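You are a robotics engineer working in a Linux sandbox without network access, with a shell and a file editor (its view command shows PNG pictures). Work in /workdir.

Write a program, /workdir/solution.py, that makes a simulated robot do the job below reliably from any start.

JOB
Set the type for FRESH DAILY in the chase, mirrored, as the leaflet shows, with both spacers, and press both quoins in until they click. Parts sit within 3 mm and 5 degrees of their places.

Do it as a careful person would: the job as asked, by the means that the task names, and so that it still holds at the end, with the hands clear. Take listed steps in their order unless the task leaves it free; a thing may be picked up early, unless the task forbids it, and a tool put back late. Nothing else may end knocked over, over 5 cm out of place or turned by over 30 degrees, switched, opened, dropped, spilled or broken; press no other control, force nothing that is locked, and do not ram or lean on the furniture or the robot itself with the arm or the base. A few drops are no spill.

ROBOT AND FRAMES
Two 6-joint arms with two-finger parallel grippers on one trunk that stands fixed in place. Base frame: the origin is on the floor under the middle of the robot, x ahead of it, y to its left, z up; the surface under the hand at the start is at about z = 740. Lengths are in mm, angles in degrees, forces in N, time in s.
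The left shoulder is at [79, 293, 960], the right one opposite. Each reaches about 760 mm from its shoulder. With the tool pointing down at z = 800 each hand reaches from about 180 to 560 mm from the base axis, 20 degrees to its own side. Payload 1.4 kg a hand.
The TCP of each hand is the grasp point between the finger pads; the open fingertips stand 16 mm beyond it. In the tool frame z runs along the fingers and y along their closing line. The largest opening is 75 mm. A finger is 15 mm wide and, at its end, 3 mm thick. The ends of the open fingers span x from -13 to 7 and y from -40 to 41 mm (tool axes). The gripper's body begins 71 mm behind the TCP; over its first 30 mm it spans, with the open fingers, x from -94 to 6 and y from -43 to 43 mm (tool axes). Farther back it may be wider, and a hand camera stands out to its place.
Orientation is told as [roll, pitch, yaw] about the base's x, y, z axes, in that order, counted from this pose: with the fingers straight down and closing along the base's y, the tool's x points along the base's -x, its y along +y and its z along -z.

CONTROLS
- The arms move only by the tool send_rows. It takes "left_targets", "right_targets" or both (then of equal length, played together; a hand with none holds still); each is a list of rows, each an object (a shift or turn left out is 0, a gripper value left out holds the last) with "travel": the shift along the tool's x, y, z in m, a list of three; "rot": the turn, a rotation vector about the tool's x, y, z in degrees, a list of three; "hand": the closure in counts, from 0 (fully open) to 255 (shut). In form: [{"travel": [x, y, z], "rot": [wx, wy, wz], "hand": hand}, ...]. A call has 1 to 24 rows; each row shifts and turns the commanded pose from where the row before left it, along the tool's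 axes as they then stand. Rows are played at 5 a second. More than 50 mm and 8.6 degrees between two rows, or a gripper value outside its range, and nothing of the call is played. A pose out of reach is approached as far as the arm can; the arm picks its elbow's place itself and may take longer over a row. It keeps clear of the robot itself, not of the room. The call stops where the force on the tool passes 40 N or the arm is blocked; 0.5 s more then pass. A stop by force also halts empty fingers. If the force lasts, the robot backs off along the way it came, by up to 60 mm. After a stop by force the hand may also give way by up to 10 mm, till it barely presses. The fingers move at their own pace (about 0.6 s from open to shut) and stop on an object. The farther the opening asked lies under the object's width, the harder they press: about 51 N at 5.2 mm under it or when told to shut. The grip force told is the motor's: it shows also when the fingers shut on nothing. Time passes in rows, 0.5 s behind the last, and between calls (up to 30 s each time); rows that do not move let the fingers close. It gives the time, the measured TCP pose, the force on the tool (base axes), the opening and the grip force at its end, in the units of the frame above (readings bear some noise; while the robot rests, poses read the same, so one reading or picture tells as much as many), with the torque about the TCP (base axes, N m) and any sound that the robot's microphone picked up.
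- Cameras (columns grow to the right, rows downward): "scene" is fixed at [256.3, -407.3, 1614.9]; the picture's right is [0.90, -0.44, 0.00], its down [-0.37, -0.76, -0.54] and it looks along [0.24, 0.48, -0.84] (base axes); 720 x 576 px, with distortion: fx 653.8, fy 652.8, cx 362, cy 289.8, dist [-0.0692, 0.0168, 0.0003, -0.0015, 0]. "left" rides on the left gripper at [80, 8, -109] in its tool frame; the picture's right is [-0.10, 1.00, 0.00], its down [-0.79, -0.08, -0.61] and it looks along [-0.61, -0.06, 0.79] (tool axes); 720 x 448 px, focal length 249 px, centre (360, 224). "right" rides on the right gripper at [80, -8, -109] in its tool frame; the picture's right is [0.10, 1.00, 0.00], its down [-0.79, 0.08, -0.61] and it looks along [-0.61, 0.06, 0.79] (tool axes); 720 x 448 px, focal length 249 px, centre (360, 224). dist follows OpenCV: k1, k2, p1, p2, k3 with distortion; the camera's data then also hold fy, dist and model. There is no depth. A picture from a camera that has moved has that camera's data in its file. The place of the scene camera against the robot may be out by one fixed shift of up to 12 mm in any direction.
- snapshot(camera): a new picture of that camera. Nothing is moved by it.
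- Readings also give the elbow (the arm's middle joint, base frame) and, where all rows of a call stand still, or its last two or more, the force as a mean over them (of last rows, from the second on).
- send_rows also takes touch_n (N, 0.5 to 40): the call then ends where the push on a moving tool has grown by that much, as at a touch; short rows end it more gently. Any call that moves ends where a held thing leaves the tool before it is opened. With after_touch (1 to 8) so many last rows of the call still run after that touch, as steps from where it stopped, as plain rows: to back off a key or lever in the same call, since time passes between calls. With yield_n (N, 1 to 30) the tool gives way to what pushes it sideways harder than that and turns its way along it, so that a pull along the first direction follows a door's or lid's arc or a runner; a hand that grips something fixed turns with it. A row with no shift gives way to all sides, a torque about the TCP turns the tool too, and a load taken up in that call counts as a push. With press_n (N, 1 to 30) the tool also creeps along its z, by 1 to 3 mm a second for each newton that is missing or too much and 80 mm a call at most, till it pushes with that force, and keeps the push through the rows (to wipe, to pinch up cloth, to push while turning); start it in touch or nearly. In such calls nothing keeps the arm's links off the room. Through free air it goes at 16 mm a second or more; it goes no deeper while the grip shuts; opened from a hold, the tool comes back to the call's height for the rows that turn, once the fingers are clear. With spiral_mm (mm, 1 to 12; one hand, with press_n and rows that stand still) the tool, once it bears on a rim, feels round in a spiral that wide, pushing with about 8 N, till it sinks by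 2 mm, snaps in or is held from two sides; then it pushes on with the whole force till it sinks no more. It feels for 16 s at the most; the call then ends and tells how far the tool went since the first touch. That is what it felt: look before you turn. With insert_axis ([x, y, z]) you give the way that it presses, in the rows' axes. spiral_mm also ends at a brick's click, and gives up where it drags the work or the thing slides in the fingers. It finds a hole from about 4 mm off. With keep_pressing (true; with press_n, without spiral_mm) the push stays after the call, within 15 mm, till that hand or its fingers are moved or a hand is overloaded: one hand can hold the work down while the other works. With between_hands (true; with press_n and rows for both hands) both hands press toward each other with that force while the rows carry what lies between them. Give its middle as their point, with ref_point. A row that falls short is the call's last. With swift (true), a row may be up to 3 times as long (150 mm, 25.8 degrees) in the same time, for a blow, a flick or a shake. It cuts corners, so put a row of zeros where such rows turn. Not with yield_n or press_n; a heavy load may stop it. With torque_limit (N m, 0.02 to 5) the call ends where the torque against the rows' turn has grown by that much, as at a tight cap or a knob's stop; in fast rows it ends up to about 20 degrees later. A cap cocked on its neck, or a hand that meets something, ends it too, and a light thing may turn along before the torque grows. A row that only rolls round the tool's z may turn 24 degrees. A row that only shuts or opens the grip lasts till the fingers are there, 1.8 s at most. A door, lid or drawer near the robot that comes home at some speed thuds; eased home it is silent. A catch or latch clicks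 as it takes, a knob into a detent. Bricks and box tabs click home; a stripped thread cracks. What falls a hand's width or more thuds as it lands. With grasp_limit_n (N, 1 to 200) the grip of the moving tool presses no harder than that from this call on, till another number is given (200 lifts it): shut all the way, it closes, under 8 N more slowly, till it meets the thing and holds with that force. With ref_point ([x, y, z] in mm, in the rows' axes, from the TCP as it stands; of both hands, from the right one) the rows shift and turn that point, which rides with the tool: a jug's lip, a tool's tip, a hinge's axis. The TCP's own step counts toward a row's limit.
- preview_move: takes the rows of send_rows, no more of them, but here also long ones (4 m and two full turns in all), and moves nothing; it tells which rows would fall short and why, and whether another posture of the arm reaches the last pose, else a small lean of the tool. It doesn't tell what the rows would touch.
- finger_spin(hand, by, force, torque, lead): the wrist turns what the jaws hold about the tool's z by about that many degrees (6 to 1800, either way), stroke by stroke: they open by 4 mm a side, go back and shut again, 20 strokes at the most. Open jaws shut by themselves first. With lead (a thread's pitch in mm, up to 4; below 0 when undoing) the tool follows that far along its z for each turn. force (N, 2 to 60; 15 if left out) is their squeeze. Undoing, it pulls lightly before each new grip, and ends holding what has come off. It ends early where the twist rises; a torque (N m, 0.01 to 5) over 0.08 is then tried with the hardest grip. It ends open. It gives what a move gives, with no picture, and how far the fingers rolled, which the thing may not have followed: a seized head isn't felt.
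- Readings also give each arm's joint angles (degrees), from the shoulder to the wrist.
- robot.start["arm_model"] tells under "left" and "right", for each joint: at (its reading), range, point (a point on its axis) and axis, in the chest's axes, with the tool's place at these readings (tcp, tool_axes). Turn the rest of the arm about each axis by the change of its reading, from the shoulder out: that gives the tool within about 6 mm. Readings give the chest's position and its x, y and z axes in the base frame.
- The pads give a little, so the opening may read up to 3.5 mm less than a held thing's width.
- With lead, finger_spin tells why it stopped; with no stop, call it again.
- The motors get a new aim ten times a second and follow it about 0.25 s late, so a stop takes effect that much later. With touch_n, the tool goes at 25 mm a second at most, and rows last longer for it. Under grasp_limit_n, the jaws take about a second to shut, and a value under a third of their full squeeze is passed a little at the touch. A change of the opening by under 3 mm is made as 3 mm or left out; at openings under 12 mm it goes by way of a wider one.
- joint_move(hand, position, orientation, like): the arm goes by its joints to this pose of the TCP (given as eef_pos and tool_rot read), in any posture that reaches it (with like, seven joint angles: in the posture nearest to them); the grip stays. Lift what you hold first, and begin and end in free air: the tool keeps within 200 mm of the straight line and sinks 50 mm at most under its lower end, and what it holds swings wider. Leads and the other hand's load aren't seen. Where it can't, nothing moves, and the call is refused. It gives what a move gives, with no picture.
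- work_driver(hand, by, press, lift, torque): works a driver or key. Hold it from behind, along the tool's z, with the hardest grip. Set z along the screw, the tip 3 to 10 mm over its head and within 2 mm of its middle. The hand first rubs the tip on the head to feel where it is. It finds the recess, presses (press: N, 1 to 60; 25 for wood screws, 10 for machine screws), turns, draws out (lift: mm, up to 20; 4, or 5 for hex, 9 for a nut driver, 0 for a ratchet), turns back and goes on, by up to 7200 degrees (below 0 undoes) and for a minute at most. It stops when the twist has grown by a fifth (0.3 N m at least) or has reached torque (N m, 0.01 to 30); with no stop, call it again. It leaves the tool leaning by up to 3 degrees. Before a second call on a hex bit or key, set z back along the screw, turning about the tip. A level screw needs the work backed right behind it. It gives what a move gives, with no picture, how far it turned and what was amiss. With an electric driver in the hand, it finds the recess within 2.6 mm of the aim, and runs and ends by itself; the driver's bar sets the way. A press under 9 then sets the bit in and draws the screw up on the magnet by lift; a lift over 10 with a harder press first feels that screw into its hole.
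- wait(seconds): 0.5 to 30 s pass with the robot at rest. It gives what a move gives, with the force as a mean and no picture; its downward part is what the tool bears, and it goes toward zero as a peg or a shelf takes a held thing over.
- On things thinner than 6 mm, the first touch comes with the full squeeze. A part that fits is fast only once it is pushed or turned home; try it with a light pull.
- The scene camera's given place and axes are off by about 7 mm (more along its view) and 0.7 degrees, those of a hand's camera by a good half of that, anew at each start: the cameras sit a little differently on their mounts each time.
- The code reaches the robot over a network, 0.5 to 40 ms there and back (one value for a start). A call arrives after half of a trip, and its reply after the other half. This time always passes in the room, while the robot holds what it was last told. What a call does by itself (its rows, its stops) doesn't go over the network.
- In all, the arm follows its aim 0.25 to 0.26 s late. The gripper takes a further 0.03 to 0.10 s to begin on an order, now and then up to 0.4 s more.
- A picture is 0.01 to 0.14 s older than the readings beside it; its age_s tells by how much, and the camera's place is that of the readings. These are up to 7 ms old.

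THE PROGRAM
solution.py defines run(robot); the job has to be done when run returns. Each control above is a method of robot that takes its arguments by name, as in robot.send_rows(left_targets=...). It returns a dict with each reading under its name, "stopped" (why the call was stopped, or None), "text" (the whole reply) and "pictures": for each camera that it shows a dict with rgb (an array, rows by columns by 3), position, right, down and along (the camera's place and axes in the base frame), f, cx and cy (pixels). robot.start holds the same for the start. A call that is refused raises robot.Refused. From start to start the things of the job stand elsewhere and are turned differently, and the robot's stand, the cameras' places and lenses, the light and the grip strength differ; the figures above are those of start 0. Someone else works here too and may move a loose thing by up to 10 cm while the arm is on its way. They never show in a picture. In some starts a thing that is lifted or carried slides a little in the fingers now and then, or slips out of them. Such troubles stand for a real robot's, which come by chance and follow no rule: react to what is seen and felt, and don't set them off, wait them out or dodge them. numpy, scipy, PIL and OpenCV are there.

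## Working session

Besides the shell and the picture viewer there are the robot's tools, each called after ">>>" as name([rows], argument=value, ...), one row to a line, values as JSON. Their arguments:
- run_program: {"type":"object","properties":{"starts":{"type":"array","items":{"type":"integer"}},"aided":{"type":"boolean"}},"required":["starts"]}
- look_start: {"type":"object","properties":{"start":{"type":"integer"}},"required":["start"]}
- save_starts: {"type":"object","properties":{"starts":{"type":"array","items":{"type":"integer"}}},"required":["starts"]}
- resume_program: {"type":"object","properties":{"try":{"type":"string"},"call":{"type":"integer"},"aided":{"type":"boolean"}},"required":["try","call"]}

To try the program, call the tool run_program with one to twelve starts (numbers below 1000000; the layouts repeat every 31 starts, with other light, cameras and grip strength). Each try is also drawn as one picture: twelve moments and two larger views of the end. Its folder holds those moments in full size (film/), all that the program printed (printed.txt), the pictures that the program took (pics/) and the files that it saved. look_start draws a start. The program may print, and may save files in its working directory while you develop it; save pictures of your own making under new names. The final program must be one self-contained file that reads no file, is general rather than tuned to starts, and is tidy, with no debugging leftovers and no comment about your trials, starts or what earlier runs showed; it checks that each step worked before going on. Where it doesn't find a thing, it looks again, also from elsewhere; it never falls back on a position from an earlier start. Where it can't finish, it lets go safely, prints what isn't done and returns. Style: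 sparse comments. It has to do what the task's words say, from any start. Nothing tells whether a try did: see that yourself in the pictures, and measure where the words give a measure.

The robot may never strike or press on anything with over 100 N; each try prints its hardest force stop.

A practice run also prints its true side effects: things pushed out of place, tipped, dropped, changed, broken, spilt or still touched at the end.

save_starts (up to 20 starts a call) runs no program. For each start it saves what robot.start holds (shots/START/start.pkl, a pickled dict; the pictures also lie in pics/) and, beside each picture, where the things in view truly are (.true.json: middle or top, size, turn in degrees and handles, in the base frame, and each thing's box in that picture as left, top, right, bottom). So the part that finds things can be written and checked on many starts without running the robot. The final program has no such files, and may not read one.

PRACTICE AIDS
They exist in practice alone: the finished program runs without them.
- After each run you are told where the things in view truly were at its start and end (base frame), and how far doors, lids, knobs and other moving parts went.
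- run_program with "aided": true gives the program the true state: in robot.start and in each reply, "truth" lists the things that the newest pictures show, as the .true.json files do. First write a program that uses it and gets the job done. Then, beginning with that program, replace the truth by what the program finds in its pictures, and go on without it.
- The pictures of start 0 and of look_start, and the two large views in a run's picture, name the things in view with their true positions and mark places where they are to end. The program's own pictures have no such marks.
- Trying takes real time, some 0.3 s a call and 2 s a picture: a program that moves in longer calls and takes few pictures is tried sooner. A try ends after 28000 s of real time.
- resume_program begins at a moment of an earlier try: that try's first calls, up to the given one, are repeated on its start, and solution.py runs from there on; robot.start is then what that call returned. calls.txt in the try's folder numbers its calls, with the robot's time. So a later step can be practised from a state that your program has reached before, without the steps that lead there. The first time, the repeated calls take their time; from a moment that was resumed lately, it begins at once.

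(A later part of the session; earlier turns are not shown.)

```bash
cd /workdir; cat src/10_geom.py src/20_shapes.py src/30_view.py
```

```text
"""Sets FRESH DAILY in the chase and locks it with the two quoins.

Lengths are in mm, angles in degrees, poses are 4 x 4 matrices in the base frame.
"""
import collections
import functools
import itertools
import re

import cv2
import numpy as np
from scipy.spatial.transform import Rotation

TABLE = 740.0
UP = np.array([0.0, 0.0, 1.0])


# ---------------------------------------------------------------- poses

def turn(axis, degrees):
    a = np.radians(degrees)
    i, j = {"x": (1, 2), "y": (2, 0), "z": (0, 1)}[axis]
    T = np.zeros(np.shape(a) + (4, 4)) + np.eye(4)
    T[..., i, i] = T[..., j, j] = np.cos(a)
    T[..., j, i], T[..., i, j] = np.sin(a), -np.sin(a)
    return T


def shift(x=0.0, y=0.0, z=0.0):
    p = np.stack(np.broadcast_arrays(x, y, z), -1)
    T = np.zeros(p.shape[:-1] + (4, 4)) + np.eye(4)
    T[..., :3, 3] = p
    return T


def frame(R, p):
    T = shift(*p)
    T[:3, :3] = R
    return T


inv = np.linalg.inv


def norm(v):
    return np.linalg.norm(v, axis=-1)


def unit(v):
    return v / np.maximum(norm(v), 1e-9)[..., None]


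def ramp(x, zero, one):
    return np.clip((x - zero) / (one - zero), 0, 1)


def carry(T, points):
    return points @ np.swapaxes(T[..., :3, :3], -1, -2) + T[..., None, :3, 3]


def moved(T, step):
    """T shifted by step[:3] and turned about its own origin by step[3:], in base axes."""
    return frame(Rotation.from_rotvec(step[3:], degrees=True).as_matrix() @ T[:3, :3], T[:3, 3] + step[:3])


def between(A, B):
    """The step that takes A to B."""
    return np.r_[B[:3, 3] - A[:3, 3], Rotation.from_matrix(B[:3, :3] @ A[:3, :3].T).as_rotvec(degrees=True)]


def blend(A, B, t):
    return moved(A, t * between(A, B))


def heading(v):
    return np.degrees(np.arctan2(v[..., 1], v[..., 0]))


def stiffness(sigmas, axes=np.eye(3), pivot=np.zeros(3)):
    """Information matrix of a pose that is known to these sigmas along the axes, at the pivot."""
    M = np.kron(np.eye(2), axes.T)
    M[:3, 3:] = axes.T @ np.radians(np.cross(np.eye(3), pivot).T)
    M /= np.array(sigmas, float)[:, None]
    return M.T @ M


# ---------------------------------------------------------------- arm kinematics

SIDE = {"left": 1.0, "right": -1.0}
DOWN = np.diag([-1.0, 1.0, -1.0, 1.0])
UPPER_ARM, FOREARM, FOREARM_BEND, WRIST_DROP, SHOULDER_OUT = 264.0, 252.24, 13.76, 74.0, 20.0
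WRIST_TO_TCP = np.array([44.0, 0.0, 166.3])
JOINT_RANGE = np.array([[-148, -88, 2, -88, 2, -118], [173, 118, 175, 88, 178, 118]], float)


def shoulder(side):
    return np.array([60.0, 300.0 * side, 960.0])


def forward(side, q):
    return (shift(*shoulder(side)) @ turn("z", -side * q[..., 0]) @ shift(x=SHOULDER_OUT)
            @ turn("y", q[..., 1]) @ shift(z=UPPER_ARM)
            @ turn("y", q[..., 2] - FOREARM_BEND) @ shift(z=FOREARM)
            @ turn("y", q[..., 3] + FOREARM_BEND - 180) @ shift(z=-WRIST_DROP)
            @ turn("x", side * (q[..., 4] - 90)) @ turn("z", side * q[..., 5]) @ DOWN @ shift(*WRIST_TO_TCP))


def inverse(side, T):
    """Joint angles for tool poses, and how much farther the arm could stretch."""
    wrist = T[..., :3, 3] - T[..., :3, :3] @ WRIST_TO_TCP - shoulder(side)
    azimuth = heading(wrist)
    local = turn("z", -azimuth) @ T
    pitch = np.arctan2(-local[..., 0, 2], -local[..., 2, 2])
    swing = np.degrees(np.arcsin(np.clip(local[..., 1, 2], -1, 1)))
    roll = heading((turn("x", -swing) @ turn("y", -np.degrees(pitch)) @ local @ DOWN)[..., :3, 0])
    out = norm(wrist[..., :2]) - SHOULDER_OUT + WRIST_DROP * np.sin(pitch)
    up = wrist[..., 2] + WRIST_DROP * np.cos(pitch)
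    span = np.hypot(out, up)
    bend = np.arccos(np.clip((span ** 2 - UPPER_ARM ** 2 - FOREARM ** 2) / (2 * UPPER_ARM * FOREARM), -1, 1))
    lift = np.degrees(np.arctan2(out, up) - np.arctan2(FOREARM * np.sin(bend), UPPER_ARM + FOREARM * np.cos(bend)))
    elbow = np.degrees(bend) + FOREARM_BEND
    q = [-side * azimuth, lift, elbow, np.degrees(pitch) + 180 - lift - elbow, 90 + side * swing, side * roll]
    return np.stack(q, -1), UPPER_ARM + FOREARM - span


def jacobian(side, q, tool=np.eye(4)):
    """Step of a frame that rides with the tool for one degree of each joint."""
    poses = forward(side, q + np.vstack([np.zeros(6), 0.01 * np.eye(6)])) @ tool
    return np.array([between(poses[0], T) for T in poses[1:]]).T * 100


# ---------------------------------------------------------------- shapes

MATERIALS = WOOD, RED, DARK, BRIGHT, BRASS, BARE = range(6)
CORNERS = np.array(list(itertools.product((1, -1), repeat=3)))


def planes_of(lo, hi):
    return np.c_[np.vstack([np.eye(3), -np.eye(3)]), np.r_[-np.array(hi), lo]]


class Shape:
    """Edge samples to match with pictures, and convex solids that hide what lies behind them."""

    def __init__(self, half=(0, 0, 0), symmetries=()):
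        self.half = np.array(half, float)
        self.symmetries = [np.eye(4)] + [turn(axis, 180) for axis in symmetries]
        self.points, self.tangents = np.zeros((0, 3)), np.zeros((0, 3))
        self.normals, self.across = np.zeros((0, 2, 3)), np.zeros((0, 2, 3))
        self.material, self.weights = np.zeros(0, int), np.zeros((0, 3))
        self.solids = np.zeros((0, 6, 4))

    def add_samples(self, points, **values):
        """across leads over the two faces at an edge; weights are for the first, the second or both in view."""
        for name, value in dict(values, points=points).items():
            old = getattr(self, name)
            setattr(self, name, np.concatenate([old, np.broadcast_to(value, (len(points),) + old.shape[1:])]))

    def add_edge(self, a, b, normals, across, material, weights):
        a, b = np.array(a, float), np.array(b, float)
        length = norm(b - a)
        count = max(1, int((length - 1) / 2.5))
        along = length / 2 + (np.arange(count) - (count - 1) / 2) * 2.5
        self.add_samples(a + along[:, None] * unit(b - a), tangents=unit(b - a), normals=normals,
                         across=across, material=material, weights=weights)

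    def add_solid(self, planes):
        self.solids = np.concatenate([self.solids, [planes]])

    def add_box(self, lo, hi, material, crease, bevel):
        self.add_solid(planes_of(lo, hi))
        ends, axes = np.array([lo + bevel, hi - bevel]), np.eye(3)
        size = ends[1] - ends[0]
        for (i, j), si, sj in itertools.product(((0, 1), (0, 2), (1, 2)), (0, 1), (0, 1)):
            edge = ends.copy()
            edge[:, i], edge[:, j] = ends[si, i], ends[sj, j]
            n, m = axes[i] * (2 * si - 1), axes[j] * (2 * sj - 1)
            self.add_edge(*edge, (n, m), (-m * size[j], -n * size[i]), material, (1, 1, crease))
        return self


def arc(x, y, rx, ry, start, end):
    return [(x + rx * np.cos(a), y + ry * np.sin(a)) for a in np.radians(np.linspace(start, end, 25))]


def stem(x):
    return [(x, -15), (x, 15)]


# Each letter's block width and the middle lines of its strokes, as seen on the block (mirrored).
TYPE_CASE = {
    "F": (22, [stem(6.5), [(9, 12.5), (-9, 12.5)], [(9, 0), (-6, 0)]]),
    "R": (26, [stem(8.5), [(11, 12.5), *arc(-1, 6.25, 7.5, 6.25, 90, 270), (11, 0)], [(0, 0), (-9.5, -14)]]),
    "E": (24, [stem(7.5), [(10, 12.5), (-10, 12.5)], [(10, 0), (-7, 0)], [(10, -12.5), (-10, -12.5)]]),
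    "S": (24, [arc(0, 6.25, 7.5, 6.25, 170, -90), arc(0, -6.25, 7.5, 6.25, 90, 350)]),
    "H": (28, [stem(9.5), stem(-9.5), [(12, 0), (-12, 0)]]),
    "D": (27, [stem(9), [(11.5, 12.5), *arc(3, 0, 12, 12.5, 90, 270), (11.5, -12.5)]]),
    "A": (30, [[(0, 14.3), (11, -14.3)], [(0, 14.3), (-11, -14.3)], [(7, -5), (-7, -5)]]),
    "I": (15, [stem(0)]),
    "L": (22, [stem(6.5), [(9, -12.5), (-9, -12.5)]]),
    "Y": (30, [[(0, 0), (0, -15)], [(0, -1), (11.3, 14.3)], [(0, -1), (-11.3, 14.3)]]),
    "P": (26, [stem(8.5), [(11, 12.5), *arc(-1, 5.5, 7.5, 7, 90, 270), (11, -1.5)]]),
    "T": (26, [stem(0), [(11, 12.5), (-11, 12.5)]]),
}
FACE, RELIEF = 13.8, 3.25


def glyph_picture(strokes):
    """The glyph at 10 pixels a millimetre; columns run along the block's x and rows along its y."""
    picture = np.zeros((481, 481), np.uint8)
    for stroke in strokes:
        line = np.array(stroke, float)[:, ::-1] * [0.983, -0.983]
        steps = unit(np.diff(line, axis=0))
        side = unit(np.vstack([steps, steps[-1:]]) + np.vstack([steps[:1], steps]))[:, ::-1] * [2.33, -2.33]
        outline = np.vstack([line + side, (line - side)[::-1]])
        cv2.fillPoly(picture, [np.int32(np.round((outline + 24) * 160))], 1, shift=4)
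    return picture


def letter_shape(name):
    width, strokes = TYPE_CASE[name]
    shape = Shape((18, width / 2, FACE), "z" if name in "SHI" else "")
    shape.add_box(-shape.half, shape.half - RELIEF * UP, WOOD, 0.7, 0.13)
    shape.glyph = glyph_picture(strokes)
    for contour in cv2.findContours(shape.glyph, cv2.RETR_LIST, cv2.CHAIN_APPROX_NONE)[0]:
        line = np.c_[contour[:, 0] / 10 - 24, np.full(len(contour), FACE)]
        ahead, behind = unit(np.roll(line, -10, 0) - line), unit(line - np.roll(line, 10, 0))
        keep = np.flatnonzero((ahead * behind).sum(1) > 0.93)[::16]
        tangents = unit(ahead + behind)[keep]
        outward = np.cross(UP, tangents)
        for sign in (1, -1):
            face = np.broadcast_to(sign * UP, outward.shape)
            shape.add_samples(line[keep] - (sign < 0) * RELIEF * UP, tangents=tangents,
                              normals=np.stack([face, outward], 1), across=np.stack([-outward, -face], 1) * 5,
                              material=RED, weights=(1, 0.5, 0) if sign > 0 else (0, 0.7, 0))
    return shape


def bar_shape(half, material, bevel=0.08):
    shape = Shape(half, "xyz")
    return shape.add_box(-shape.half, shape.half, material, 0.6, bevel)


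BOSS = 1.5


def quoin_shape():
    shape = Shape((19, 9, 12), "z")
    return shape.add_box(-shape.half, shape.half - BOSS * UP, BRIGHT, 1, 0.08)


BED, RIM = 8.0, 18.0
CHASE_OUT, CHASE_IN = (62.2, 95.4), (46.33, 79.45)
END_NOTCH, SIDE_NOTCH = (9.6, 85.9), (51.9, -45.8, -61.0)
CHASE_AND_LUGS = [(CORNERS + UP) * half for half in ((*CHASE_OUT, RIM / 2), (13, 119, 2))]


def chase_shape():
    (a, b), (c, d), (e, f), (g, h, k) = CHASE_OUT, CHASE_IN, END_NOTCH, SIDE_NOTCH
    shape = Shape((a, b, RIM))
    walls = [(0, f, b), (e, d, b), (c, h, b), (g, -b, b), (c, -b, k), (0, -b, -d)]
    for (x, y0, y1), s in itertools.product(walls, (1, -1)):
        shape.add_solid(planes_of((min(s * x, s * a), y0, 0), (max(s * x, s * a), y1, RIM)))
    inner = [(e, f), (e, d), (c, d), (c, h), (g, h), (g, k), (c, k), (c, -d)]
    inner += [(-x, y) for x, y in reversed(inner)]
    for outline in ([(a, b), (-a, b), (-a, -b), (a, -b)], inner):
        for p, q in zip(outline, outline[1:] + outline[:1]):
            out = np.cross(unit(np.r_[np.subtract(q, p), 0]), UP)
            shape.add_edge((*p, RIM), (*q, RIM), (UP, out), (-10 * out, -10 * UP), DARK,
                           (1, 0, 0.2 if outline is inner else 0.8))
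            if outline is inner:
                shape.add_edge((*p, BED), (*q, BED), (-UP, out), (-10 * out, 10 * UP), DARK, (0, 0.8, 0))
    return shape


SHAPES = {name: letter_shape(name) for name in TYPE_CASE}
SHAPES.update({"long spacer": bar_shape((9, 65.5, 6.45), BRASS), "short spacer": bar_shape((51, 7, 6.45), DARK, 0.16),
               "quoin": quoin_shape(), "chase": chase_shape()})

# Sections of a finger in tool axes: z, x of its front and back, y of its pad and outside from the opening.
FINGER = np.array([[16, 5.5, -5.4, 0, 2.7], [4, 5.5, -16.5, 0, 4.9], [-6, 5.6, -25.4, 0.5, 6.5],
                   [-13, 6.2, -31.4, 0.9, 7.6], [-29, 6, -45.6, 1.8, 14.7], [-44, 6, -60.2, 3, 21],
                   [-58, 6, -78, 3.5, 27]])


def hand_shape(opening):
    shape = Shape()
    shape.add_solid(planes_of((-94, -48, -190), (7, 48, -58)))
    for side in (1, -1):
        z, front, back, pad, outside = FINGER.T
        pad, outside = side * (opening / 2 + pad), side * (opening / 2 + outside)
        rails = [np.c_[front, pad, z], np.c_[front, outside, z], np.c_[back, outside, z], np.c_[back, pad, z]]
        for i in range(len(FINGER) - 1):
            ring = np.array([rail[i] for rail in rails])
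            runs = np.array([rail[i + 1] for rail in rails]) - ring
            sides = np.roll(ring, -1, 0) - ring
            normals = unit(side * np.cross(runs, sides))
            shape.add_solid(np.vstack([np.c_[normals, -(normals * ring).sum(1)], (0, 0, 1, -z[i]), (0, 0, -1, z[i + 1])]))
            for k in (1, 3)[:5 - i]:
                shape.add_edge(ring[k], ring[k] + runs[k], normals[[k - 1, k]], (-sides[k - 1], sides[k]), DARK, (1, 1, 0))
            if i == 0:
                for k in (0, 3):
                    shape.add_edge(ring[k], ring[k] + sides[k], (normals[k], UP), (runs[k], -normals[k]), DARK, (1, 0, 0))
    return shape


@functools.cache
def hand_points(width, spare):
    """Points all over a hand whose fingers move between the width and that much more."""
    points = []
    for z in (16, 14, 12, 9, 6, 2, -3, -9, -16, -25, -35, -46, -58):
        front, back, pad, outside = (np.interp(-z, -FINGER[:, 0], column) for column in FINGER.T[1:])
        for x, y in itertools.product(np.linspace(front, back, 3 if z > 10 else 5), (pad, outside + spare / 2)):
            points += [(x, width / 2 + y, z), (x, -width / 2 - y, z)]
    return np.vstack([points, HAND_BODY, HAND_TIPS])


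TIP = shift(z=16.0)
CAMERA_BOX = np.array(list(itertools.product((-14, 14), (-22, 0, 22), (3, -26)))) @ turn("y", -37.6)[:3, :3].T + (80, 0, -109)
HAND_TIPS = np.vstack([CAMERA_BOX, CORNERS * (45, 45, 60) + (-44, 0, -170), [(-94, 43, -71), (-94, -43, -71)]])
HAND_BODY = np.array(list(itertools.product((-94, 7), range(-48, 49, 16), (-71, -100))))
PLATE_EDGE = np.array([146.0, 861.0])  # x and z of the front edge of the plate that carries the arms


def plate_gap(poses):
    """How much nearer to its own plate the robot would let the hand come."""
    gaps = []
    for points, margin in ((CAMERA_BOX, 1), (HAND_BODY[abs(HAND_BODY[:, 1]) % 48 == 0], 30)):
        beyond = carry(poses, points)[..., ::2] - PLATE_EDGE
        gaps.append((norm(np.maximum(beyond, 0)) + np.minimum(beyond.max(-1), 0)).min(-1) - margin)
    return np.minimum(*gaps)


def clearance(points, things):
    """The least distance of each cloud of points from the things; below zero where it cuts into one."""
    least = np.full(points.shape[:-2], 99.0)
    flat = points.reshape(-1, 3).astype(np.float32)
    for thing in things:
        local = carry(inv(thing.pose).astype(np.float32), flat)
        near = np.flatnonzero((abs(local) < thing.shape.half + 30).all(1))
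        for planes in thing.shape.solids:
            gaps = (planes[:, :3] @ local[near].T + planes[:, 3:]).max(0)
            np.minimum.at(least.reshape(-1), near // points.shape[-2], gaps)
    return least


class Thing:
    """A shape at a pose. With info set, a fit may move it against that stiffness."""

    def __init__(self, kind, pose, shape=None):
        self.kind, self.pose, self.shape = kind, pose, shape or SHAPES[kind]
        self.info = None
        self.slot, self.failures = None, []
        self.support = self.seen = self.score = self.clarity = self.boss = 0.0

    @property
    def place(self):
        return self.pose[:3, 3]

    @property
    def bottom(self):
        return self.place[2] - abs(self.pose[2, :3]) @ self.shape.half

    @property
    def flat(self):
        return abs(self.pose[2, :3]).max() > 0.9999

    @property
    def sure(self):
        return self.score > (0.7 if self.kind in TYPE_CASE else 0.55)

    def corners(self):
        return carry(self.pose, CORNERS * self.shape.half)

    def solids(self):
        return self.shape.solids @ inv(self.pose)


# ---------------------------------------------------------------- pictures and model fitting

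TABLE_COLOUR = np.array([100.0, 60.0, 45.0], np.float32)
CONTRAST = np.array([[0.35, 0.45, 0.2], [0.9, -1.8, 0.9], [0.8, 0, -0.8]], np.float32) / TABLE_COLOUR


def tones(colour):
    """Redness, warmth and brightness of colours that are balanced on the table."""
    r, g, b = np.moveaxis(np.log(np.maximum(colour, 0) + 3), -1, 0)
    return r - 2 * g + b, r - b, g - np.log(63)


def likeness(tone, material):
    red, warm, light = tone
    if material == BARE:
        return ramp(abs(red - 0.25), 0.26, 0.12) * ramp(warm, 0.3, 0.5)
    if material == WOOD:
        return ramp(red, 0.22, -0.02) * ramp(warm, 0.2, 0.6)
    if material == RED:
        return ramp(red, 0.1, 0.7)
    if material == DARK:
        return ramp(red + warm, 0.85, 0.25) * ramp(light, 0.9, -0.1)
    if material == BRASS:
        return ramp(warm - red, 0, 0.33) * ramp(red + warm, 0.75, 0.35) * ramp(light, -1, 0.4)
    return ramp(light, -0.3, 0.8) * ramp(red + warm, 0.7, 0.25)


def colour_balance(rgb):
    colour = cv2.blur(rgb.astype(np.float32), (3, 3))[::3, ::3].reshape(-1, 3)
    red, warm, _ = tones(colour)
    table = colour[(warm > 0.4) & (red > 0) & (red < 0.5)]
    return TABLE_COLOUR / np.median(table, 0) if len(table) > 500 else np.ones(3, np.float32)


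def sample(image, pixels):
    grid = np.ascontiguousarray(pixels, np.float32).reshape(len(pixels), -1, 2)
    values = cv2.remap(image, grid, None, cv2.INTER_LINEAR, borderMode=cv2.BORDER_REPLICATE)
    return values.reshape(pixels.shape[:-1] + image.shape[2:])


def hidden(points, eye, solids, margin):
    """Which points lie behind or within the margin of the convex solids, seen from the eye."""
    result = np.zeros(len(points), bool)
    for planes in solids:
        at_eye = planes[:, :3] @ eye + planes[:, 3] - margin
        at_points = planes[:, :3] @ points.T + planes[:, 3:] - margin
        near = np.flatnonzero((at_points[at_eye > 0] < 0).all(0))
        if len(near):
            a, b = at_points[:, near], at_eye[:, None]
            crossing = a / (a - b + 1e-9)
            result[near] |= np.where(a > 0, crossing, 0).max(0) < np.where(b > 0, crossing, 1).min(0)
    return result


class View:
    """A hand camera's picture and pose, and what rides with that hand."""

    def __init__(self, picture, balance=None):
        own = colour_balance(picture["rgb"])
        balance = own if balance is None else balance * own[1] / balance[1]
        self.image = cv2.GaussianBlur(picture["rgb"] * balance.astype(np.float32), (0, 0), 0.6)
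        axes = np.array([picture["right"], picture["down"], picture["along"]]).T
        self._pose = frame(Rotation.from_matrix(axes).as_matrix(), picture["position"])
        self.focal = picture["f"]
        self.centre = np.array([picture["cx"], picture["cy"]]) - 0.5
        self.riders = []
        self.info = None

    @property
    def pose(self):
        return self._pose

    @pose.setter
    def pose(self, pose):
        for rider in self.riders:
            rider.pose = pose @ inv(self._pose) @ rider.pose
        self._pose = pose

    @property
    def place(self):
        return self.pose[:3, 3]

    def materials(self):
        tone = tones(self.image)
        return np.array([likeness(tone, material) for material in MATERIALS], np.float32)

    def project(self, points):
        local = (points - self.place) @ self.pose[:3, :3]
        return np.clip(local[..., :2] / np.maximum(local[..., 2:], 1e-3), -3, 3) * self.focal + self.centre

    def ground(self, pixels, z):
        """The points at height z that these pixels show."""
        rays = (pixels - self.centre) / self.focal @ self.pose[:3, :2].T + self.pose[:3, 2]
        return self.place + rays * (z - self.place[2]) / np.minimum(rays[..., 2:], -0.05)

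    def inside(self, pixels, border=3):
        return ((pixels > border) & (pixels < np.array(self.image.shape[1::-1]) - 1 - border)).all(-1)

    def sees(self, points, things=(), margin=1.0, own=None):
        flat = points.reshape(-1, 3)
        seen = self.inside(self.project(flat))
        for thing in (*self.riders, *things):
            if thing is not own:
                seen[seen] = ~hidden(flat[seen], self.place, thing.solids(), margin)
        return seen.reshape(points.shape[:-1])

    def shows(self, points, material):
        return likeness(tones(sample(self.image, self.project(points))), material)

    def sharpness(self, point):
        """Pixels to a level millimetre at the point, the worse way."""
        pixels = self.project(point + np.array([[0, 0, 0], [1, 0, 0], [0, 1, 0]]))
        return np.linalg.svd(pixels[1:] - pixels[0], compute_uv=False)[1]


class Outline:
    """The edges of one thing that one view shows."""

    def __init__(self, view, thing, others):
        self.view, self.thing = view, thing
        shape, R = thing.shape, thing.pose[:3, :3]
        points = carry(thing.pose, shape.points)
        facing = np.einsum("nfk,nk->nf", shape.normals, (view.place - points) @ R) > 0
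        case = facing @ [1, 2] - 1
        upward = shape.normals @ R[2]
        rows = np.arange(len(points))
        face = np.where(case == 2, upward.argmax(1), case)
        weight = np.where(case < 0, 0, shape.weights[rows, case])
        weight[(case == 2) & (upward.max(1) < 0.7)] = 0
        if thing.kind == "quoin":
            weight[upward[rows, face] < 0.3] *= 0.3  # its upright faces mirror the table
        keep = weight > 0
        if thing not in view.riders:
            keep[keep] = ~hidden(points[keep], view.place, thing.solids(), -0.3)
            keep[keep] = view.sees(points[keep], filter(self.may_hide, others), own=thing)
        elif thing.kind == "short spacer":
            keep[keep] = view.sees(points[keep], margin=1.2, own=thing)  # it is as dark as the fingers
        points, rows, face, weight = points[keep], rows[keep], face[keep], weight[keep]
        self.points, self.tangents, self.material = shape.points[rows], shape.tangents[rows], shape.material[rows]
        self.crease = case[rows] == 2
        pixels = view.project(points)
        run = view.project(points + self.tangents @ R.T) - pixels
        normal = unit(run)[:, ::-1] * [1, -1]
        first, second = (((view.project(points + 0.1 * shape.across[rows, f] @ R.T) - pixels) * normal).sum(1) * 10
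                         for f in (face, 1 - face))
        self.outward = -np.sign(first)
        narrow = np.where(self.crease, np.minimum(abs(first), abs(second)), abs(first))
        clear = np.where((self.material == RED) | (thing in view.riders), 1, 0.1 + 0.9 * ramp(narrow, 1.5, 4))
        self.weight = weight * clear * np.minimum(1, norm(run))

    def may_hide(self, other):
        a, b = self.thing.place - self.view.place, other.place - self.view.place
        reach = norm(self.thing.shape.half) / norm(a) + norm(other.shape.half) / norm(b)
        return norm(unit(a) - unit(b)) < 1.1 * reach

    def lay(self):
        """Where the edges should be in the picture, and which way they run."""
        pixels = self.view.project(carry(self.thing.pose, self.points))
        run = unit(self.view.project(carry(self.thing.pose, self.points + 0.1 * self.tangents)) - pixels)
        self.normal = run[:, ::-1] * [1, -1] * self.outward[:, None]
        return pixels, run

    def search(self, reach):
        """Find each edge in the picture within so many pixels of where it should be."""
        pixels, run = self.lay()
        offsets = np.arange(-reach - 2, reach + 2.1, 0.5)
        line = pixels[:, None] + self.normal[:, None] * offsets[:, None]
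        profile = sum(sample(self.view.image, line + run[:, None] * along) for along in (-1.5, -0.5, 0.5, 1.5)) / 4
        contrast = profile @ CONTRAST.T
        slope = norm(contrast[:, 4:-2] - contrast[:, 2:-4])
        like = np.zeros(profile.shape[:2])
        for material in np.unique(self.material):
            like[self.material == material] = likeness(tones(profile[self.material == material]), material)
        light = np.log(contrast[..., 0] + 0.1)
        step = np.where(self.crease[:, None], (light[:, :-8] - light[:, 8:]) * (0.2 + like[:, :-8]),
                        like[:, :-8] - like[:, 8:] + 0.15 * like[:, :-8])
        before, peak, after = slope[:, :-2], slope[:, 1:-1], slope[:, 2:]
        quality = (peak >= before) * (peak > after) * np.sqrt(peak / (contrast[:, 4:-4, 0] + 0.3)) * np.clip(step, 0, 0.7)
        best = np.arange(len(pixels)), np.argmax(quality * np.exp(-(offsets[4:-4] / reach) ** 2), 1)
        before, peak, after = before[best], peak[best], after[best]
        offset = offsets[4:-4][best[1]] + np.clip(0.25 * (after - before) / (2 * peak - before - after + 1e-6), -1, 1)
        self.found = pixels + self.normal * offset[:, None]
        self.trust = ramp(quality[best], 0.02, 0.2)

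    def misses(self, points):
        return ((self.view.project(points) - self.found) * self.normal).sum(-1)


def adjust(views, things, others=(), reaches=(6, 4, 2.5, 1.5)):
    """Move the views and things that have info set until the things' edges lie on those in the pictures."""
    free = [x for x in (*views, *things) if x.info is not None]
    slot = {x: slice(6 * i, 6 * i + 6) for i, x in enumerate(free)}
    priors = {x: x.pose for x in free}
    outlines = []
    for count, reach in enumerate(reaches):
        if count in (0, len(reaches) - 2):
            outlines = [Outline(view, thing, [*things, *others]) for view in views for thing in things]
            outlines = [o for o in outlines if len(o.points)]
        for outline in outlines:
            outline.search(reach)
        for scale in (0.5, 0.3, 0.25) if free else ():
            H, g = np.zeros((6 * len(free),) * 2), np.zeros(6 * len(free))
            for x in free:
                H[slot[x], slot[x]], g[slot[x]] = x.info, x.info @ between(priors[x], x.pose)
            for o in outlines:
                points = carry(o.thing.pose, o.points)
                miss, *nudged = o.misses(points + 0.01 * np.eye(4, 3, -1)[:, None])
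                slope = (nudged - miss).T * 100
                weight = o.weight * o.trust / (1 + (miss / (scale * reach)) ** 2) ** 2 / max(1, reach / 3)
                parts = [(slot[x], sign * np.c_[slope, np.radians(np.cross(points - x.place, slope))])
                         for x, sign in ((o.thing, 1), (o.view, -1)) if x in slot]
                for a, A in parts:
                    g[a] += A.T @ (weight * miss)
                    for b, B in parts:
                        H[a, b] += A.T @ (weight[:, None] * B)
            step = -np.linalg.solve(H, g)
            for x in free:
                x.pose = moved(x.pose, step[slot[x]])
    for thing in things:
        own = [o for o in outlines if o.thing is thing]
        thing.seen = sum(o.weight.sum() for o in own)
        hits = sum(o.weight @ (np.exp(-o.misses(carry(thing.pose, o.points)) ** 2) * (o.trust > 0.15)) for o in own)
        thing.support = hits / max(thing.seen, 1e-6)
    for x in free:
        x.info = None
```

```bash
cd /workdir; cat src/40_find.py src/50_arm.py
```

```text
# ---------------------------------------------------------------- finding things in a picture

PATCH = np.stack(np.meshgrid(np.arange(-24.0, 25), np.arange(-24.0, 25), 0.0), -1)[:, :, 0]
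CELL = 10.0
CELLS = np.stack(np.meshgrid(np.arange(150, 900, CELL), np.arange(-520, 560, CELL), TABLE, indexing="ij"), -1)[:, :, 0]
YAWS = np.arange(0, 360, 6)
RESTS = [np.eye(4), turn("x", 90), turn("y", 90), turn("x", 180), turn("x", -90), turn("y", -90)]
LEVEL = stiffness([5, 5, 0.01, 0.01, 0.01, 10])


def rest_of(pose):
    return max(RESTS, key=lambda rest: rest[2, :3] @ pose[2, :3])


def levelled(pose):
    rest = rest_of(pose)
    return shift(*pose[:3, 3]) @ turn("z", heading((pose @ inv(rest))[:3, 0])) @ rest


def standard(values):
    return unit(values - values.mean(-1, keepdims=True))


def glyph_at(name, points):
    return sample(SHAPES[name].glyph, (points[..., :2] + 24) * 10).astype(np.float32)


def ink(view, points):
    """1 on a red stroke, 0 on wood and about a third on the table."""
    return ramp(tones(sample(view.image, view.project(points)))[0], -0.07, 0.8)


@functools.cache
def glyph_templates():
    templates = []
    for name, R in itertools.product(TYPE_CASE, turn("z", YAWS)[:, :3, :3]):
        face = (abs(PATCH @ R) <= SHAPES[name].half).all(-1)
        templates.append(cv2.GaussianBlur(glyph_at(name, PATCH @ R) + 0.25 * ~face, (0, 0), 1.3).ravel())
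    return standard(np.array(templates, np.float32))


def glyph_match(view, thing):
    """How well the red on a block's face agrees with its letter."""
    ray = (thing.place - view.place) @ thing.pose[:3, :3]
    depths = np.linspace(0, 0.7 * RELIEF, 3) / max(-ray[2], 0.3 * norm(ray))
    expected = np.max([glyph_at(thing.kind, PATCH + depth * ray) for depth in depths], 0)
    points = carry(thing.pose, PATCH + FACE * UP)
    block = hidden((points + 30 * unit(points - view.place)).reshape(-1, 3), view.place, thing.solids(), 0)
    expected = np.maximum(expected, 0.33 * ~block.reshape(expected.shape))
    expected = cv2.GaussianBlur(expected, (0, 0), max(0.6, norm(ray) / view.focal))
    face = (abs(PATCH) <= (19, 15, 0)).all(-1)
    return standard(expected[face]) @ standard(ink(view, points)[face])


def boss_evidence(view, quoin, rest):
    """Above zero where the brass boss shows on the face that is uppermost in this rest, below where that is plain."""
    *sides, top = abs(rest[:3, :3]) @ (quoin.shape.half - BOSS / 2 * UP)
    face = quoin.pose @ shift(z=-BOSS / 2) @ inv(rest) @ shift(z=top) @ turn("z", 90 * np.argmax(sides))
    spots = carry(face @ shift(np.array([0, -0.6, 0.6]) * max(sides)), PATCH[22:27:2, 22:27:2].reshape(-1, 3))
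    red, warm, _ = tones(sample(view.image, view.project(spots)).mean(1))
    yellow = (warm - red) / 2
    size = 18 * face[:3, 2] @ unit(view.place - face[:3, 3]) * view.focal / norm(view.place - quoin.place)
    return view.sees(spots).all() * ramp(size, 3, 10) * np.clip((yellow[0] - yellow[1:].mean()) / 0.12 - 1, -0.7, 2)


def paint(image, points, value):
    cv2.fillConvexPoly(image, cv2.convexHull(np.int32(np.round(points))), float(value))


def patches(view, material, z, covers=()):
    """Outlines of the patches of a material outside the covers, as if they lay at height z."""
    mask = cv2.morphologyEx(np.uint8(view.materials[material] > 0.5), cv2.MORPH_CLOSE, np.ones((3, 3)))
    for corners in covers:
        if ((corners - view.place) @ view.pose[:3, 2]).min() > 10:
            paint(mask, view.project(corners), 0)
    for contour in cv2.findContours(mask, cv2.RETR_LIST, cv2.CHAIN_APPROX_SIMPLE)[0]:
        if cv2.contourArea(contour, oriented=True) < -20 and view.inside(contour, 0).all():
            outline = view.ground(contour[:, 0], z)
            if view.sharpness(outline.mean(0)) > 0.35:
                yield outline


def rectangle(outline):
    """Middle, heading, length and width of the smallest rectangle round an outline."""
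    middle, (a, b), angle = cv2.minAreaRect(outline[:, :2].astype(np.float32))
    return np.r_[middle, outline[0, 2]], angle + 90 * (b > a), max(a, b), min(a, b)


def lies_on_table(view, known, middle, yaw, length, width):
    ring = np.array([(x, y, 0) for x, y in arc(0, 0, 0.6 * length + 18, 0.6 * width + 18, 0, 345)])
    ring = carry(shift(*middle) @ turn("z", yaw), ring)
    return view.shows(ring, BARE).mean() > 0.15 + 0.35 * view.sees(ring, known).mean()


def fitted(view, thing, others, info=LEVEL):
    thing.info = info
    adjust([view], [thing], others, (4, 2.5, 1.5))
    thing.clarity = view.sharpness(thing.place)
    thing.score = glyph_match(view, thing) * (0.8 + 0.2 * thing.support) if thing.kind in TYPE_CASE else thing.support
    if thing.kind == "quoin" and thing.pose[2, 2] < 0.5:
        thing.score *= 1 - 0.5 * ramp(boss_evidence(view, thing, rest_of(thing.pose)), 0, 1) - 0.2 * abs(thing.pose[2, 0])
    return thing


def find_ends(view, bar, others):
    """A spacer's long edges fit wherever its ends are taken to be, so try it all along its length."""
    start, along, fits = bar.pose, np.eye(3)[bar.shape.half.argmax()], []
    for offset in range(-18, 19, 3):
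        bar.pose = start @ shift(*offset * along)
        bar.info = stiffness(0.01 + np.r_[3 * along, 0, 0, 0], start[:3, :3])
        adjust([view], [bar], others, (4, 2, 1.5))
        fits.append((bar.support - 0.04 * ramp(norm(bar.place - start[:3, 3]), 0.5, 3), bar.pose, bar.support))
    _, pose, bar.support = max(fits, key=lambda fit: fit[0])
    bar.pose = pose if bar.support > 0.45 else start


def letter_guesses(view, middle):
    middles = middle + PATCH[20:29:2, 20:29:2].reshape(-1, 3)
    seen = standard(ink(view, middles[:, None] + PATCH.reshape(-1, 3)))
    scores = (glyph_templates() @ seen.T).reshape(len(TYPE_CASE), -1)
    for index in np.argsort(-scores.max(1))[:3]:
        if scores[index].max() > max(0.55, scores.max() - 0.06):
            yaw, spot = divmod(scores[index].argmax(), len(middles))
            yield Thing(list(TYPE_CASE)[index], shift(*middles[spot, :2], TABLE + FACE) @ turn("z", YAWS[yaw]))


def bar_guesses(view, outline, kinds):
    for kind, rest in itertools.product(kinds, RESTS[:1 if "short spacer" in kinds else 3]):
        x, y, height = 2 * abs(rest[:3, :3]) @ SHAPES[kind].half
        z = TABLE + (height if kind == "quoin" else 0.7 * height)
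        middle, yaw, length, width = rectangle(view.ground(view.project(outline), z))
        if abs(np.log((length + 2) / max(x, y))) < 0.22 and 0.65 * min(x, y) < width + 2 < 1.3 * min(x, y) + height:
            yield Thing(kind, shift(*middle[:2], TABLE + height / 2) @ turn("z", yaw + 90 * (y > x)) @ rest)


def unexplained(view, outline, things):
    return view.sees(outline, things, 2.5).mean() > 0.7


def find_parts(view, known):
    """The loose parts in a view that are not among the known things."""
    found, covers = [], [carry(t.pose, corners) for t in known if t.kind == "chase" for corners in CHASE_AND_LUGS]
    for material, z, kinds in ((RED, 27, None), (BRIGHT, 15, ("quoin", "long spacer")), (DARK, 9, ("short spacer",))):
        for outline in patches(view, material, TABLE + z, covers if material == DARK else ()):
            box = rectangle(outline)
            if 18 < box[2] < 165 and box[3] < 45 and unexplained(view, outline, known + found) and lies_on_table(view, known, *box):
                guesses = bar_guesses(view, outline, kinds) if kinds else letter_guesses(view, box[0])
                best = max((fitted(view, guess, known) for guess in guesses), key=lambda t: t.score, default=None)
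                if best and best.score > (0.3 if kinds else 0.5):
                    found.append(best)
    return found


def best_shift(view, things, others, radius):
    """The shift in pixels that best lays the things' outlines on the picture, their middle and the match."""
    outlines = [o for o in (Outline(view, thing, others) for thing in things) if len(o.points)]
    weight = sum(o.weight @ ~o.crease for o in outlines)
    if weight < 8:
        return np.zeros(2), things[0].place, 0.0
    steps = np.arange(-radius, radius + 1, 2)
    shifts = np.stack(np.meshgrid(steps, steps), -1).reshape(-1, 2)
    total = np.zeros(len(shifts))
    for o in outlines:
        pixels, _ = o.lay()
        for material, sign in itertools.product(np.unique(o.material[~o.crease]), (1, -1)):
            rows = (o.material == material) & ~o.crease
            total += sign * o.weight[rows] @ sample(view.materials[material], (pixels - 2 * sign * o.normal)[rows, None] + shifts)
    best = np.argmax(total * (1 - 0.15 * (norm(shifts) / radius) ** 2))
    return shifts[best], np.vstack([carry(o.thing.pose, o.points) for o in outlines]).mean(0), total[best] / weight


def find_chase(view):
    guesses = []
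    for outline in patches(view, BRIGHT, TABLE + BED):
        middle, yaw, length, width = rectangle(outline)
        if 125 < length < 225 and 65 < width < 140:
            guesses += [Thing("chase", shift(*middle[:2], TABLE) @ turn("z", yaw + half)) for half in (90, -90)]
    for guess in guesses:
        guess.info = stiffness([10, 10, 10, 4, 4, 10])
        adjust([view], [guess], reaches=(12, 8, 5, 3, 2, 1.5))
    return max((g for g in guesses if g.support > 0.5), key=lambda g: g.support, default=None)


@functools.cache
def skin(kind):
    """Points all over a part, their normals and their materials."""
    shape, points, normals = SHAPES[kind], [], []
    for rest in RESTS:
        *sides, top = abs(rest[:3, :3]) @ shape.half
        for x, y in itertools.product(*(np.linspace(-h, h, 2 * round(h / 2.4) + 1)[1::2] for h in sides)):
            points.append((x, y, top) @ rest[:3, :3])
            normals.append(rest[2, :3])
    points, normals = np.array(points, np.float32), np.array(normals, np.float32)
    materials = np.full(len(points), shape.material[0])
    if kind in TYPE_CASE:
        materials[(normals[:, 2] > 0.5) & (glyph_at(kind, points) > 0)] = RED
    return points, normals, materials


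def novelty(view, materials, known):
    """By material and pixel: above zero where it shows on nothing that is known, below where it does not show."""
    like = view.materials[materials]
    like = np.maximum(like, 0.65 * like.max(0))
    claimed = np.zeros(like.shape[1:], np.float32)
    for thing in known:
        if thing.shape.material[0] in materials or thing.kind == "chase" and BRIGHT in materials:
            paint(claimed, view.project(thing.corners()), 0.8)
    pixels = np.moveaxis(np.indices(claimed.shape)[::-1], 0, -1)
    free = view.sees(view.ground(pixels, TABLE))
    return dict(zip(materials, (2 * like - 1) * (1 - claimed * (like > 0.5)) * free))


def find_fallen(kind, views, known, relief, seeds):
    """A part that may lie in any way and on anything. Its likeliest poses are bred from random ones and then fitted."""
    points, normals, materials = skin(kind)
    maps = [novelty(view, np.unique(materials), known) for view in views]
    random = np.random.default_rng(0)

    def height(spots):
        return sample(relief, spots[..., :2] - CELLS[0, 0, :2])

    def dropped(poses):
        spots = carry(poses.astype(np.float32), points)
        return shift(z=(height(spots) - spots[..., 2]).max(1)) @ poses

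    def merit(poses):
        total, spots = 0.0, carry(poses.astype(np.float32), points)
        for view, by_material in zip(views, maps):
            eyes = carry(inv(poses), view.place[None])[:, 0]
            area = np.maximum(eyes @ normals.T, 0) / norm(eyes)[:, None] ** 3
            pixels = view.project(spots)
            for material, image in by_material.items():
                total += (area * sample(image, pixels))[:, materials == material].sum(1)
        return total

    places = [random.normal(seed[:3, 3], 25, (900 // len(seeds), 3)) for seed in seeds]
    for view, by_material in zip(views, maps):
        pixels = np.argwhere(cv2.erode(np.max(list(by_material.values()), 0), np.ones((5, 5))) > 0.25)[:, ::-1]
        spots = view.ground(pixels, TABLE + 18)
        spots = random.permutation(spots[norm(spots - view.place) < 2 * (view.place[2] - TABLE)])[:30000]
        if len(spots):
            places.append(spots[height(spots) < TABLE + 50][:700])
    if not places:
        return None
    places = np.vstack(places)
    guesses = list(seeds)
    for rest in RESTS[:6 if kind in TYPE_CASE else 3]:
        poses = dropped(shift(*places.T) @ turn("z", random.uniform(0, 360, len(places))) @ rest)
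        for spread in np.geomspace(1, 0.1, 9):
            best = poses[np.argsort(-merit(poses))[:40]]
            poses = np.repeat(best, 12, 0)
            steps = random.normal(size=(len(poses), 6)) * (8, 8, 0, 20, 20, 25) * spread
            steps[::2, 3:5] = 0
            poses[:, :3, :3] = Rotation.from_rotvec(steps[:, 3:], degrees=True).as_matrix() @ poses[:, :3, :3]
            poses = np.concatenate([best, dropped(shift(*steps.T[:3]) @ poses)])
        guesses += [*best[::13], *dropped(levelled(best[0])[None])]
    things = [Thing(kind, pose) for pose in guesses]
    for thing in things:
        thing.info = LEVEL if thing.flat else stiffness([4, 4, 4, 10, 10, 10])
        adjust(views, [thing], known, (8, 5, 3, 2, 1.5))
    merits = merit(np.array([thing.pose for thing in things]))
    for thing, share in zip(things, merits / abs(merits).max()):
        thing.score = thing.support * ramp(thing.seen, 0, 40) + 0.4 * share + 0.06 * thing.flat
        thing.score += 0.1 * (kind in TYPE_CASE) * thing.pose[2, 2]
        thing.score += 0.2 * (kind == "short spacer") * abs(thing.pose[2, 2])  # it looks much the same on its side
        thing.clarity = max(view.sharpness(thing.place) for view in views)
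    best = max(things, key=lambda thing: thing.score)
    return best if best.support > 0.35 and best.seen > 20 else None
# ---------------------------------------------------------------- arms

class Mishap(Exception):
    """A step went wrong in a way that calls for a fresh look."""


# By joint, in degrees: the lead that overcomes friction, its growth with reach, and what a kick needs on top.
FRICTION = np.array([0.46, 0.95, 1.1, 1.25, 1.15, 0.95])
FRICTION_BY_REACH = np.array([-0.29, 1.18, 0, 0, 0, 0])
KICK = np.array([0.55, 0.8, 0.2, 0.25, 0.35, 0.3])
KICK_GAIN = np.array([0.45, 0.52, 0.45, 0.35, 0.37, 0.39])
LEAST_SCATTER = np.array([0.15, 0.1, 0.25, 0.08, 0.05, 0.05])
MOST_SCATTER = np.array([0.22, 0.28, 0.35, 0.22, 0.12, 0.15])
JOINT_STIFFNESS = np.array([80, 80, 80, 10, 10, 10]) * 1000 * np.radians(1) ** 2  # N mm a square degree
JOINT_SETS = np.array(list(itertools.product((0, 1), repeat=6)))[1:]
ROW_SHIFT, ROW_TURN, ROWS = 48.0, 8.4, 24


class Arm:
    """One soft arm: offsets its joints' friction and learns from pictures where its hand truly is."""

    def __init__(self, robot, name):
        self.robot, self.name, self.side = robot, name, SIDE[name]
        self.neutral, self.friction, self.urge = np.array([0, -0.1, -0.15, 0, -0.1, 0]), FRICTION.copy(), np.zeros(6)
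        self.errors, self.doubt = np.zeros(9), np.diag([2.0] * 6 + [8.0] * 3) ** 2
        self.residue = np.eye(4)
        self.held = self.grip = None
        self.clicks = 0
        self.read(robot.start)
        picture = robot.start["pictures"][name]
        self.balance = colour_balance(picture["rgb"])
        view, hand = View(picture), Thing("hand", self.pose, hand_shape(self.opening))
        view.info = stiffness([2.2, 2.2, 5, 0.22, 0.22, 0.22], view.pose[:3, :3])
        adjust([view], [hand], reaches=(14, 10, 6, 4, 2.5, 1.5))
        self.mount = inv(hand.pose) @ view.pose
        self.anchor()

    def read(self, reply):
        self.reply = reply
        self.q = np.delete(reply[self.name + "_joint angles"], 2)
        self.opening = reply[self.name + "_grip_width"]
        self.listen(reply)

    def listen(self, reply):
        """Count the quoins that are heard to click home, less those that are heard to spring out."""
        sounds = " ".join(re.findall("heard:(.*)", reply["text"]))
        self.clicks += len(re.findall("snap|click", sounds)) - sounds.count("pop")

    def pose_at(self, q):
        return shift(*self.errors[6:]) @ forward(self.side, q + self.errors[:6]) @ self.residue

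    @property
    def pose(self):
        return self.pose_at(self.q)

    def joints(self, pose):
        q, slack = inverse(self.side, shift(*-self.errors[6:]) @ pose @ inv(self.residue))
        return q - self.errors[:6], slack

    def strain(self, poses):
        """A cost for poses near the limits of the arm, infinite beyond them."""
        q, slack = self.joints(poses)
        room = np.minimum(q - JOINT_RANGE[0], JOINT_RANGE[1] - q).min(-1)
        possible = (slack > 5) & (room > 5) & (self.side * poses[:, 1, 3] > -230)
        gap, near = np.full(len(poses), 99.0), possible & (poses[:, 0, 3] < 360)
        gap[near] = plate_gap(forward(self.side, q[near]))
        cost = 6 * ramp(slack, 45, 5) ** 2 + 14 * ramp(slack, 24, 5) + 3 * ramp(room, 20, 5) + 6 * ramp(gap, 30, 8) ** 2
        return np.where(possible & (gap > 8), cost + abs(q[:, 5]) / 150 + abs(q[:, 4] - 90) / 60, np.inf)

    def slopes(self, pivot):
        q = self.q + self.errors[:6]
        return jacobian(self.side, q, self.residue @ inv(self.pose) @ pivot)

    def descent(self, pivot):
        """The way that the shoulder alone takes a frame for each millimetre down, and the millimetres to a degree."""
        slope = self.slopes(pivot)[:3, 1]
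        return slope / -slope[2], -slope[2]

    def picture(self):
        reply = self.robot.snapshot(camera=self.name)
        self.listen(reply)
        view = View(reply["pictures"][self.name], self.balance)
        view.pose = self.pose @ self.mount
        view.riders = [Thing("hand", self.pose, hand_shape(self.opening))]
        if self.held:
            self.held.pose = self.pose @ self.grip
            view.riders.append(self.held)
        return view

    def locate(self, view, learn=False):
        """Take the hand's true pose from a view that has been fitted to the scene."""
        true = view.pose @ inv(self.mount)
        self.residue = np.eye(4)
        if learn:
            H = np.c_[self.slopes(self.pose), np.eye(6, 3)]
            gain = self.doubt @ H.T @ inv(H @ self.doubt @ H.T + np.diag([4, 4, 2, 1, 1, 1]) ** 2)
            self.errors = self.errors + gain @ between(self.pose, true)
            self.doubt += np.diag([0.1] * 6 + [0.5] * 3) ** 2 - gain @ H @ self.doubt
        self.residue = inv(self.pose) @ true

    def play(self, commands, **row):
        rows = []
        for command in commands:
            a, b = forward(self.side, self.command), forward(self.side, command)
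            step = between(a, b)
            count = 1 + int(max(norm(step[:3]) / ROW_SHIFT, norm(step[3:]) / ROW_TURN))
            for i in range(count):
                axes = blend(a, b, i / count)[:3, :3] / count
                rows.append(dict(row, travel=(step[:3] @ axes / 1000).tolist(), rot=(step[3:] @ axes).tolist()))
            self.command = command
        for i in range(0, len(rows), ROWS):
            self.read(self.robot.send_rows(**{self.name + "_targets": rows[i:i + ROWS]}))
            reason = self.reply["stopped"] or "out of reach" in self.reply["text"] and "a pose was out of reach"
            if reason:
                self.anchor()
                raise Mishap(reason)

    def anchor(self):
        """Set the commanded pose afresh, as rows only tell changes of it."""
        self.command = self.q + self.neutral
        pose = forward(self.side, self.command) @ DOWN
        angles = Rotation.from_matrix(pose[:3, :3]).as_euler("xyz", degrees=True)
        try:
            self.read(self.robot.joint_move(hand=self.name, position=pose[:3, 3].tolist(), orientation=angles.tolist()))
        except self.robot.Refused:
            self.command = self.q

    def lead(self, way):
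        return self.neutral + np.sign(way) * (self.friction + FRICTION_BY_REACH * np.sin(np.radians(self.q[1])))

    def learn(self, way, shortfall):
        shortfall = np.clip(shortfall, -0.8, 0.8) * (way != 0)
        self.neutral = np.clip(self.neutral + 0.2 * shortfall, -0.9, 0.9)
        self.friction = np.clip(self.friction + 0.06 * np.sign(way) * shortfall, 0.6 * FRICTION, 1.4 * FRICTION)

    def follow(self, path, learn=True):
        """Go through these joint angles, each joint's command leading it by its friction."""
        at, way, commands = self.q, np.zeros(6), []
        for q in np.clip(path, JOINT_RANGE[0] + 2, JOINT_RANGE[1] - 2):
            moves = abs(q - at) > 0.2
            way, at = np.where(moves, q - at, way), np.where(moves, q, at)
            commands.append(q + self.lead(way))
        self.urge = np.zeros(6)
        self.play([self.q + 0.7 * (commands[0] - path[0]), *commands, commands[-1]])
        self.learn(way * learn, path[-1] - self.q)

    def line(self, a, b, pace=35.0):
        step = between(a, b)
        count = 1 + int(max(norm(step[:3]) / pace, norm(step[3:]) / 7))
        return [self.joints(blend(a, b, (i + 1) / count))[0] for i in range(count)]

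    def go(self, pose, pace=15.0):
        self.follow(self.line(self.pose, pose, pace))

    def jog(self, change):
        """Turn joints by a little; one that is to turn less than it would slip gets a short kick."""
        start, way, small = self.q, np.sign(change), abs(change) < 0.5
        urge = np.maximum(way * self.urge, 0)
        rest = start + change + self.lead(way * ~small) + 0.6 * way * urge * ~small
        kick = start + self.lead(way) + way * (KICK + urge) + change / KICK_GAIN
        self.play([start + self.neutral, np.where(small, kick, rest), rest])
        stuck = way * (self.q - start) < 0.35 * abs(change)
        self.urge = way * np.where(stuck, np.minimum(urge + np.minimum(abs(change) + 0.1, 0.4), 2), 0.4 * urge)

    def push(self, force, way=np.zeros(3)):
        """Go on by the way and push with the fingertips, bearing down enough to keep them from rising; then ease off."""
        slopes = self.slopes(self.pose @ TIP)[:3]
        rise = slopes @ (slopes[2] / JOINT_STIFFNESS)
        force = force - max(0, rise @ force / rise[2]) * UP
        give = force @ slopes / JOINT_STIFFNESS + self.joints(shift(*way) @ self.pose)[0] - self.q
        start = self.q + self.lead(give * (abs(give) > 0.2))
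        shares = np.linspace(0, 1, 3 + int(norm(force) / 3 + norm(way) / 5))
        try:
            self.play([start + share * give for share in (*shares, 1)])
        except Mishap as mishap:
            if "blocked" not in str(mishap):
                raise
        self.play([self.q + self.neutral])

    def trim(self, pivot, target, weights):
        """Bring a frame that rides with the hand nearer to the target, by the joints that do it most surely."""
        slopes = (weights @ self.slopes(pivot)) * JOINT_SETS[:, None]
        error = weights @ between(pivot, target)
        normal = np.swapaxes(slopes, 1, 2) @ slopes
        changes = np.linalg.solve(normal + 0.05 * np.eye(6), (error @ slopes)[..., None])
        scatter = np.minimum(LEAST_SCATTER + 0.35 * abs(changes[..., 0]), MOST_SCATTER)
        costs = norm((slopes @ changes)[..., 0] - error) ** 2 + (np.einsum("sjj->sj", normal) * scatter ** 2).sum(1)
        self.jog(changes[costs.argmin(), :, 0])

    def set_opening(self, width):
        self.play([self.q + self.neutral])
        self.play([self.command], hand=int(round(255 * np.clip(1 - width / 75, 0, 1))))
```

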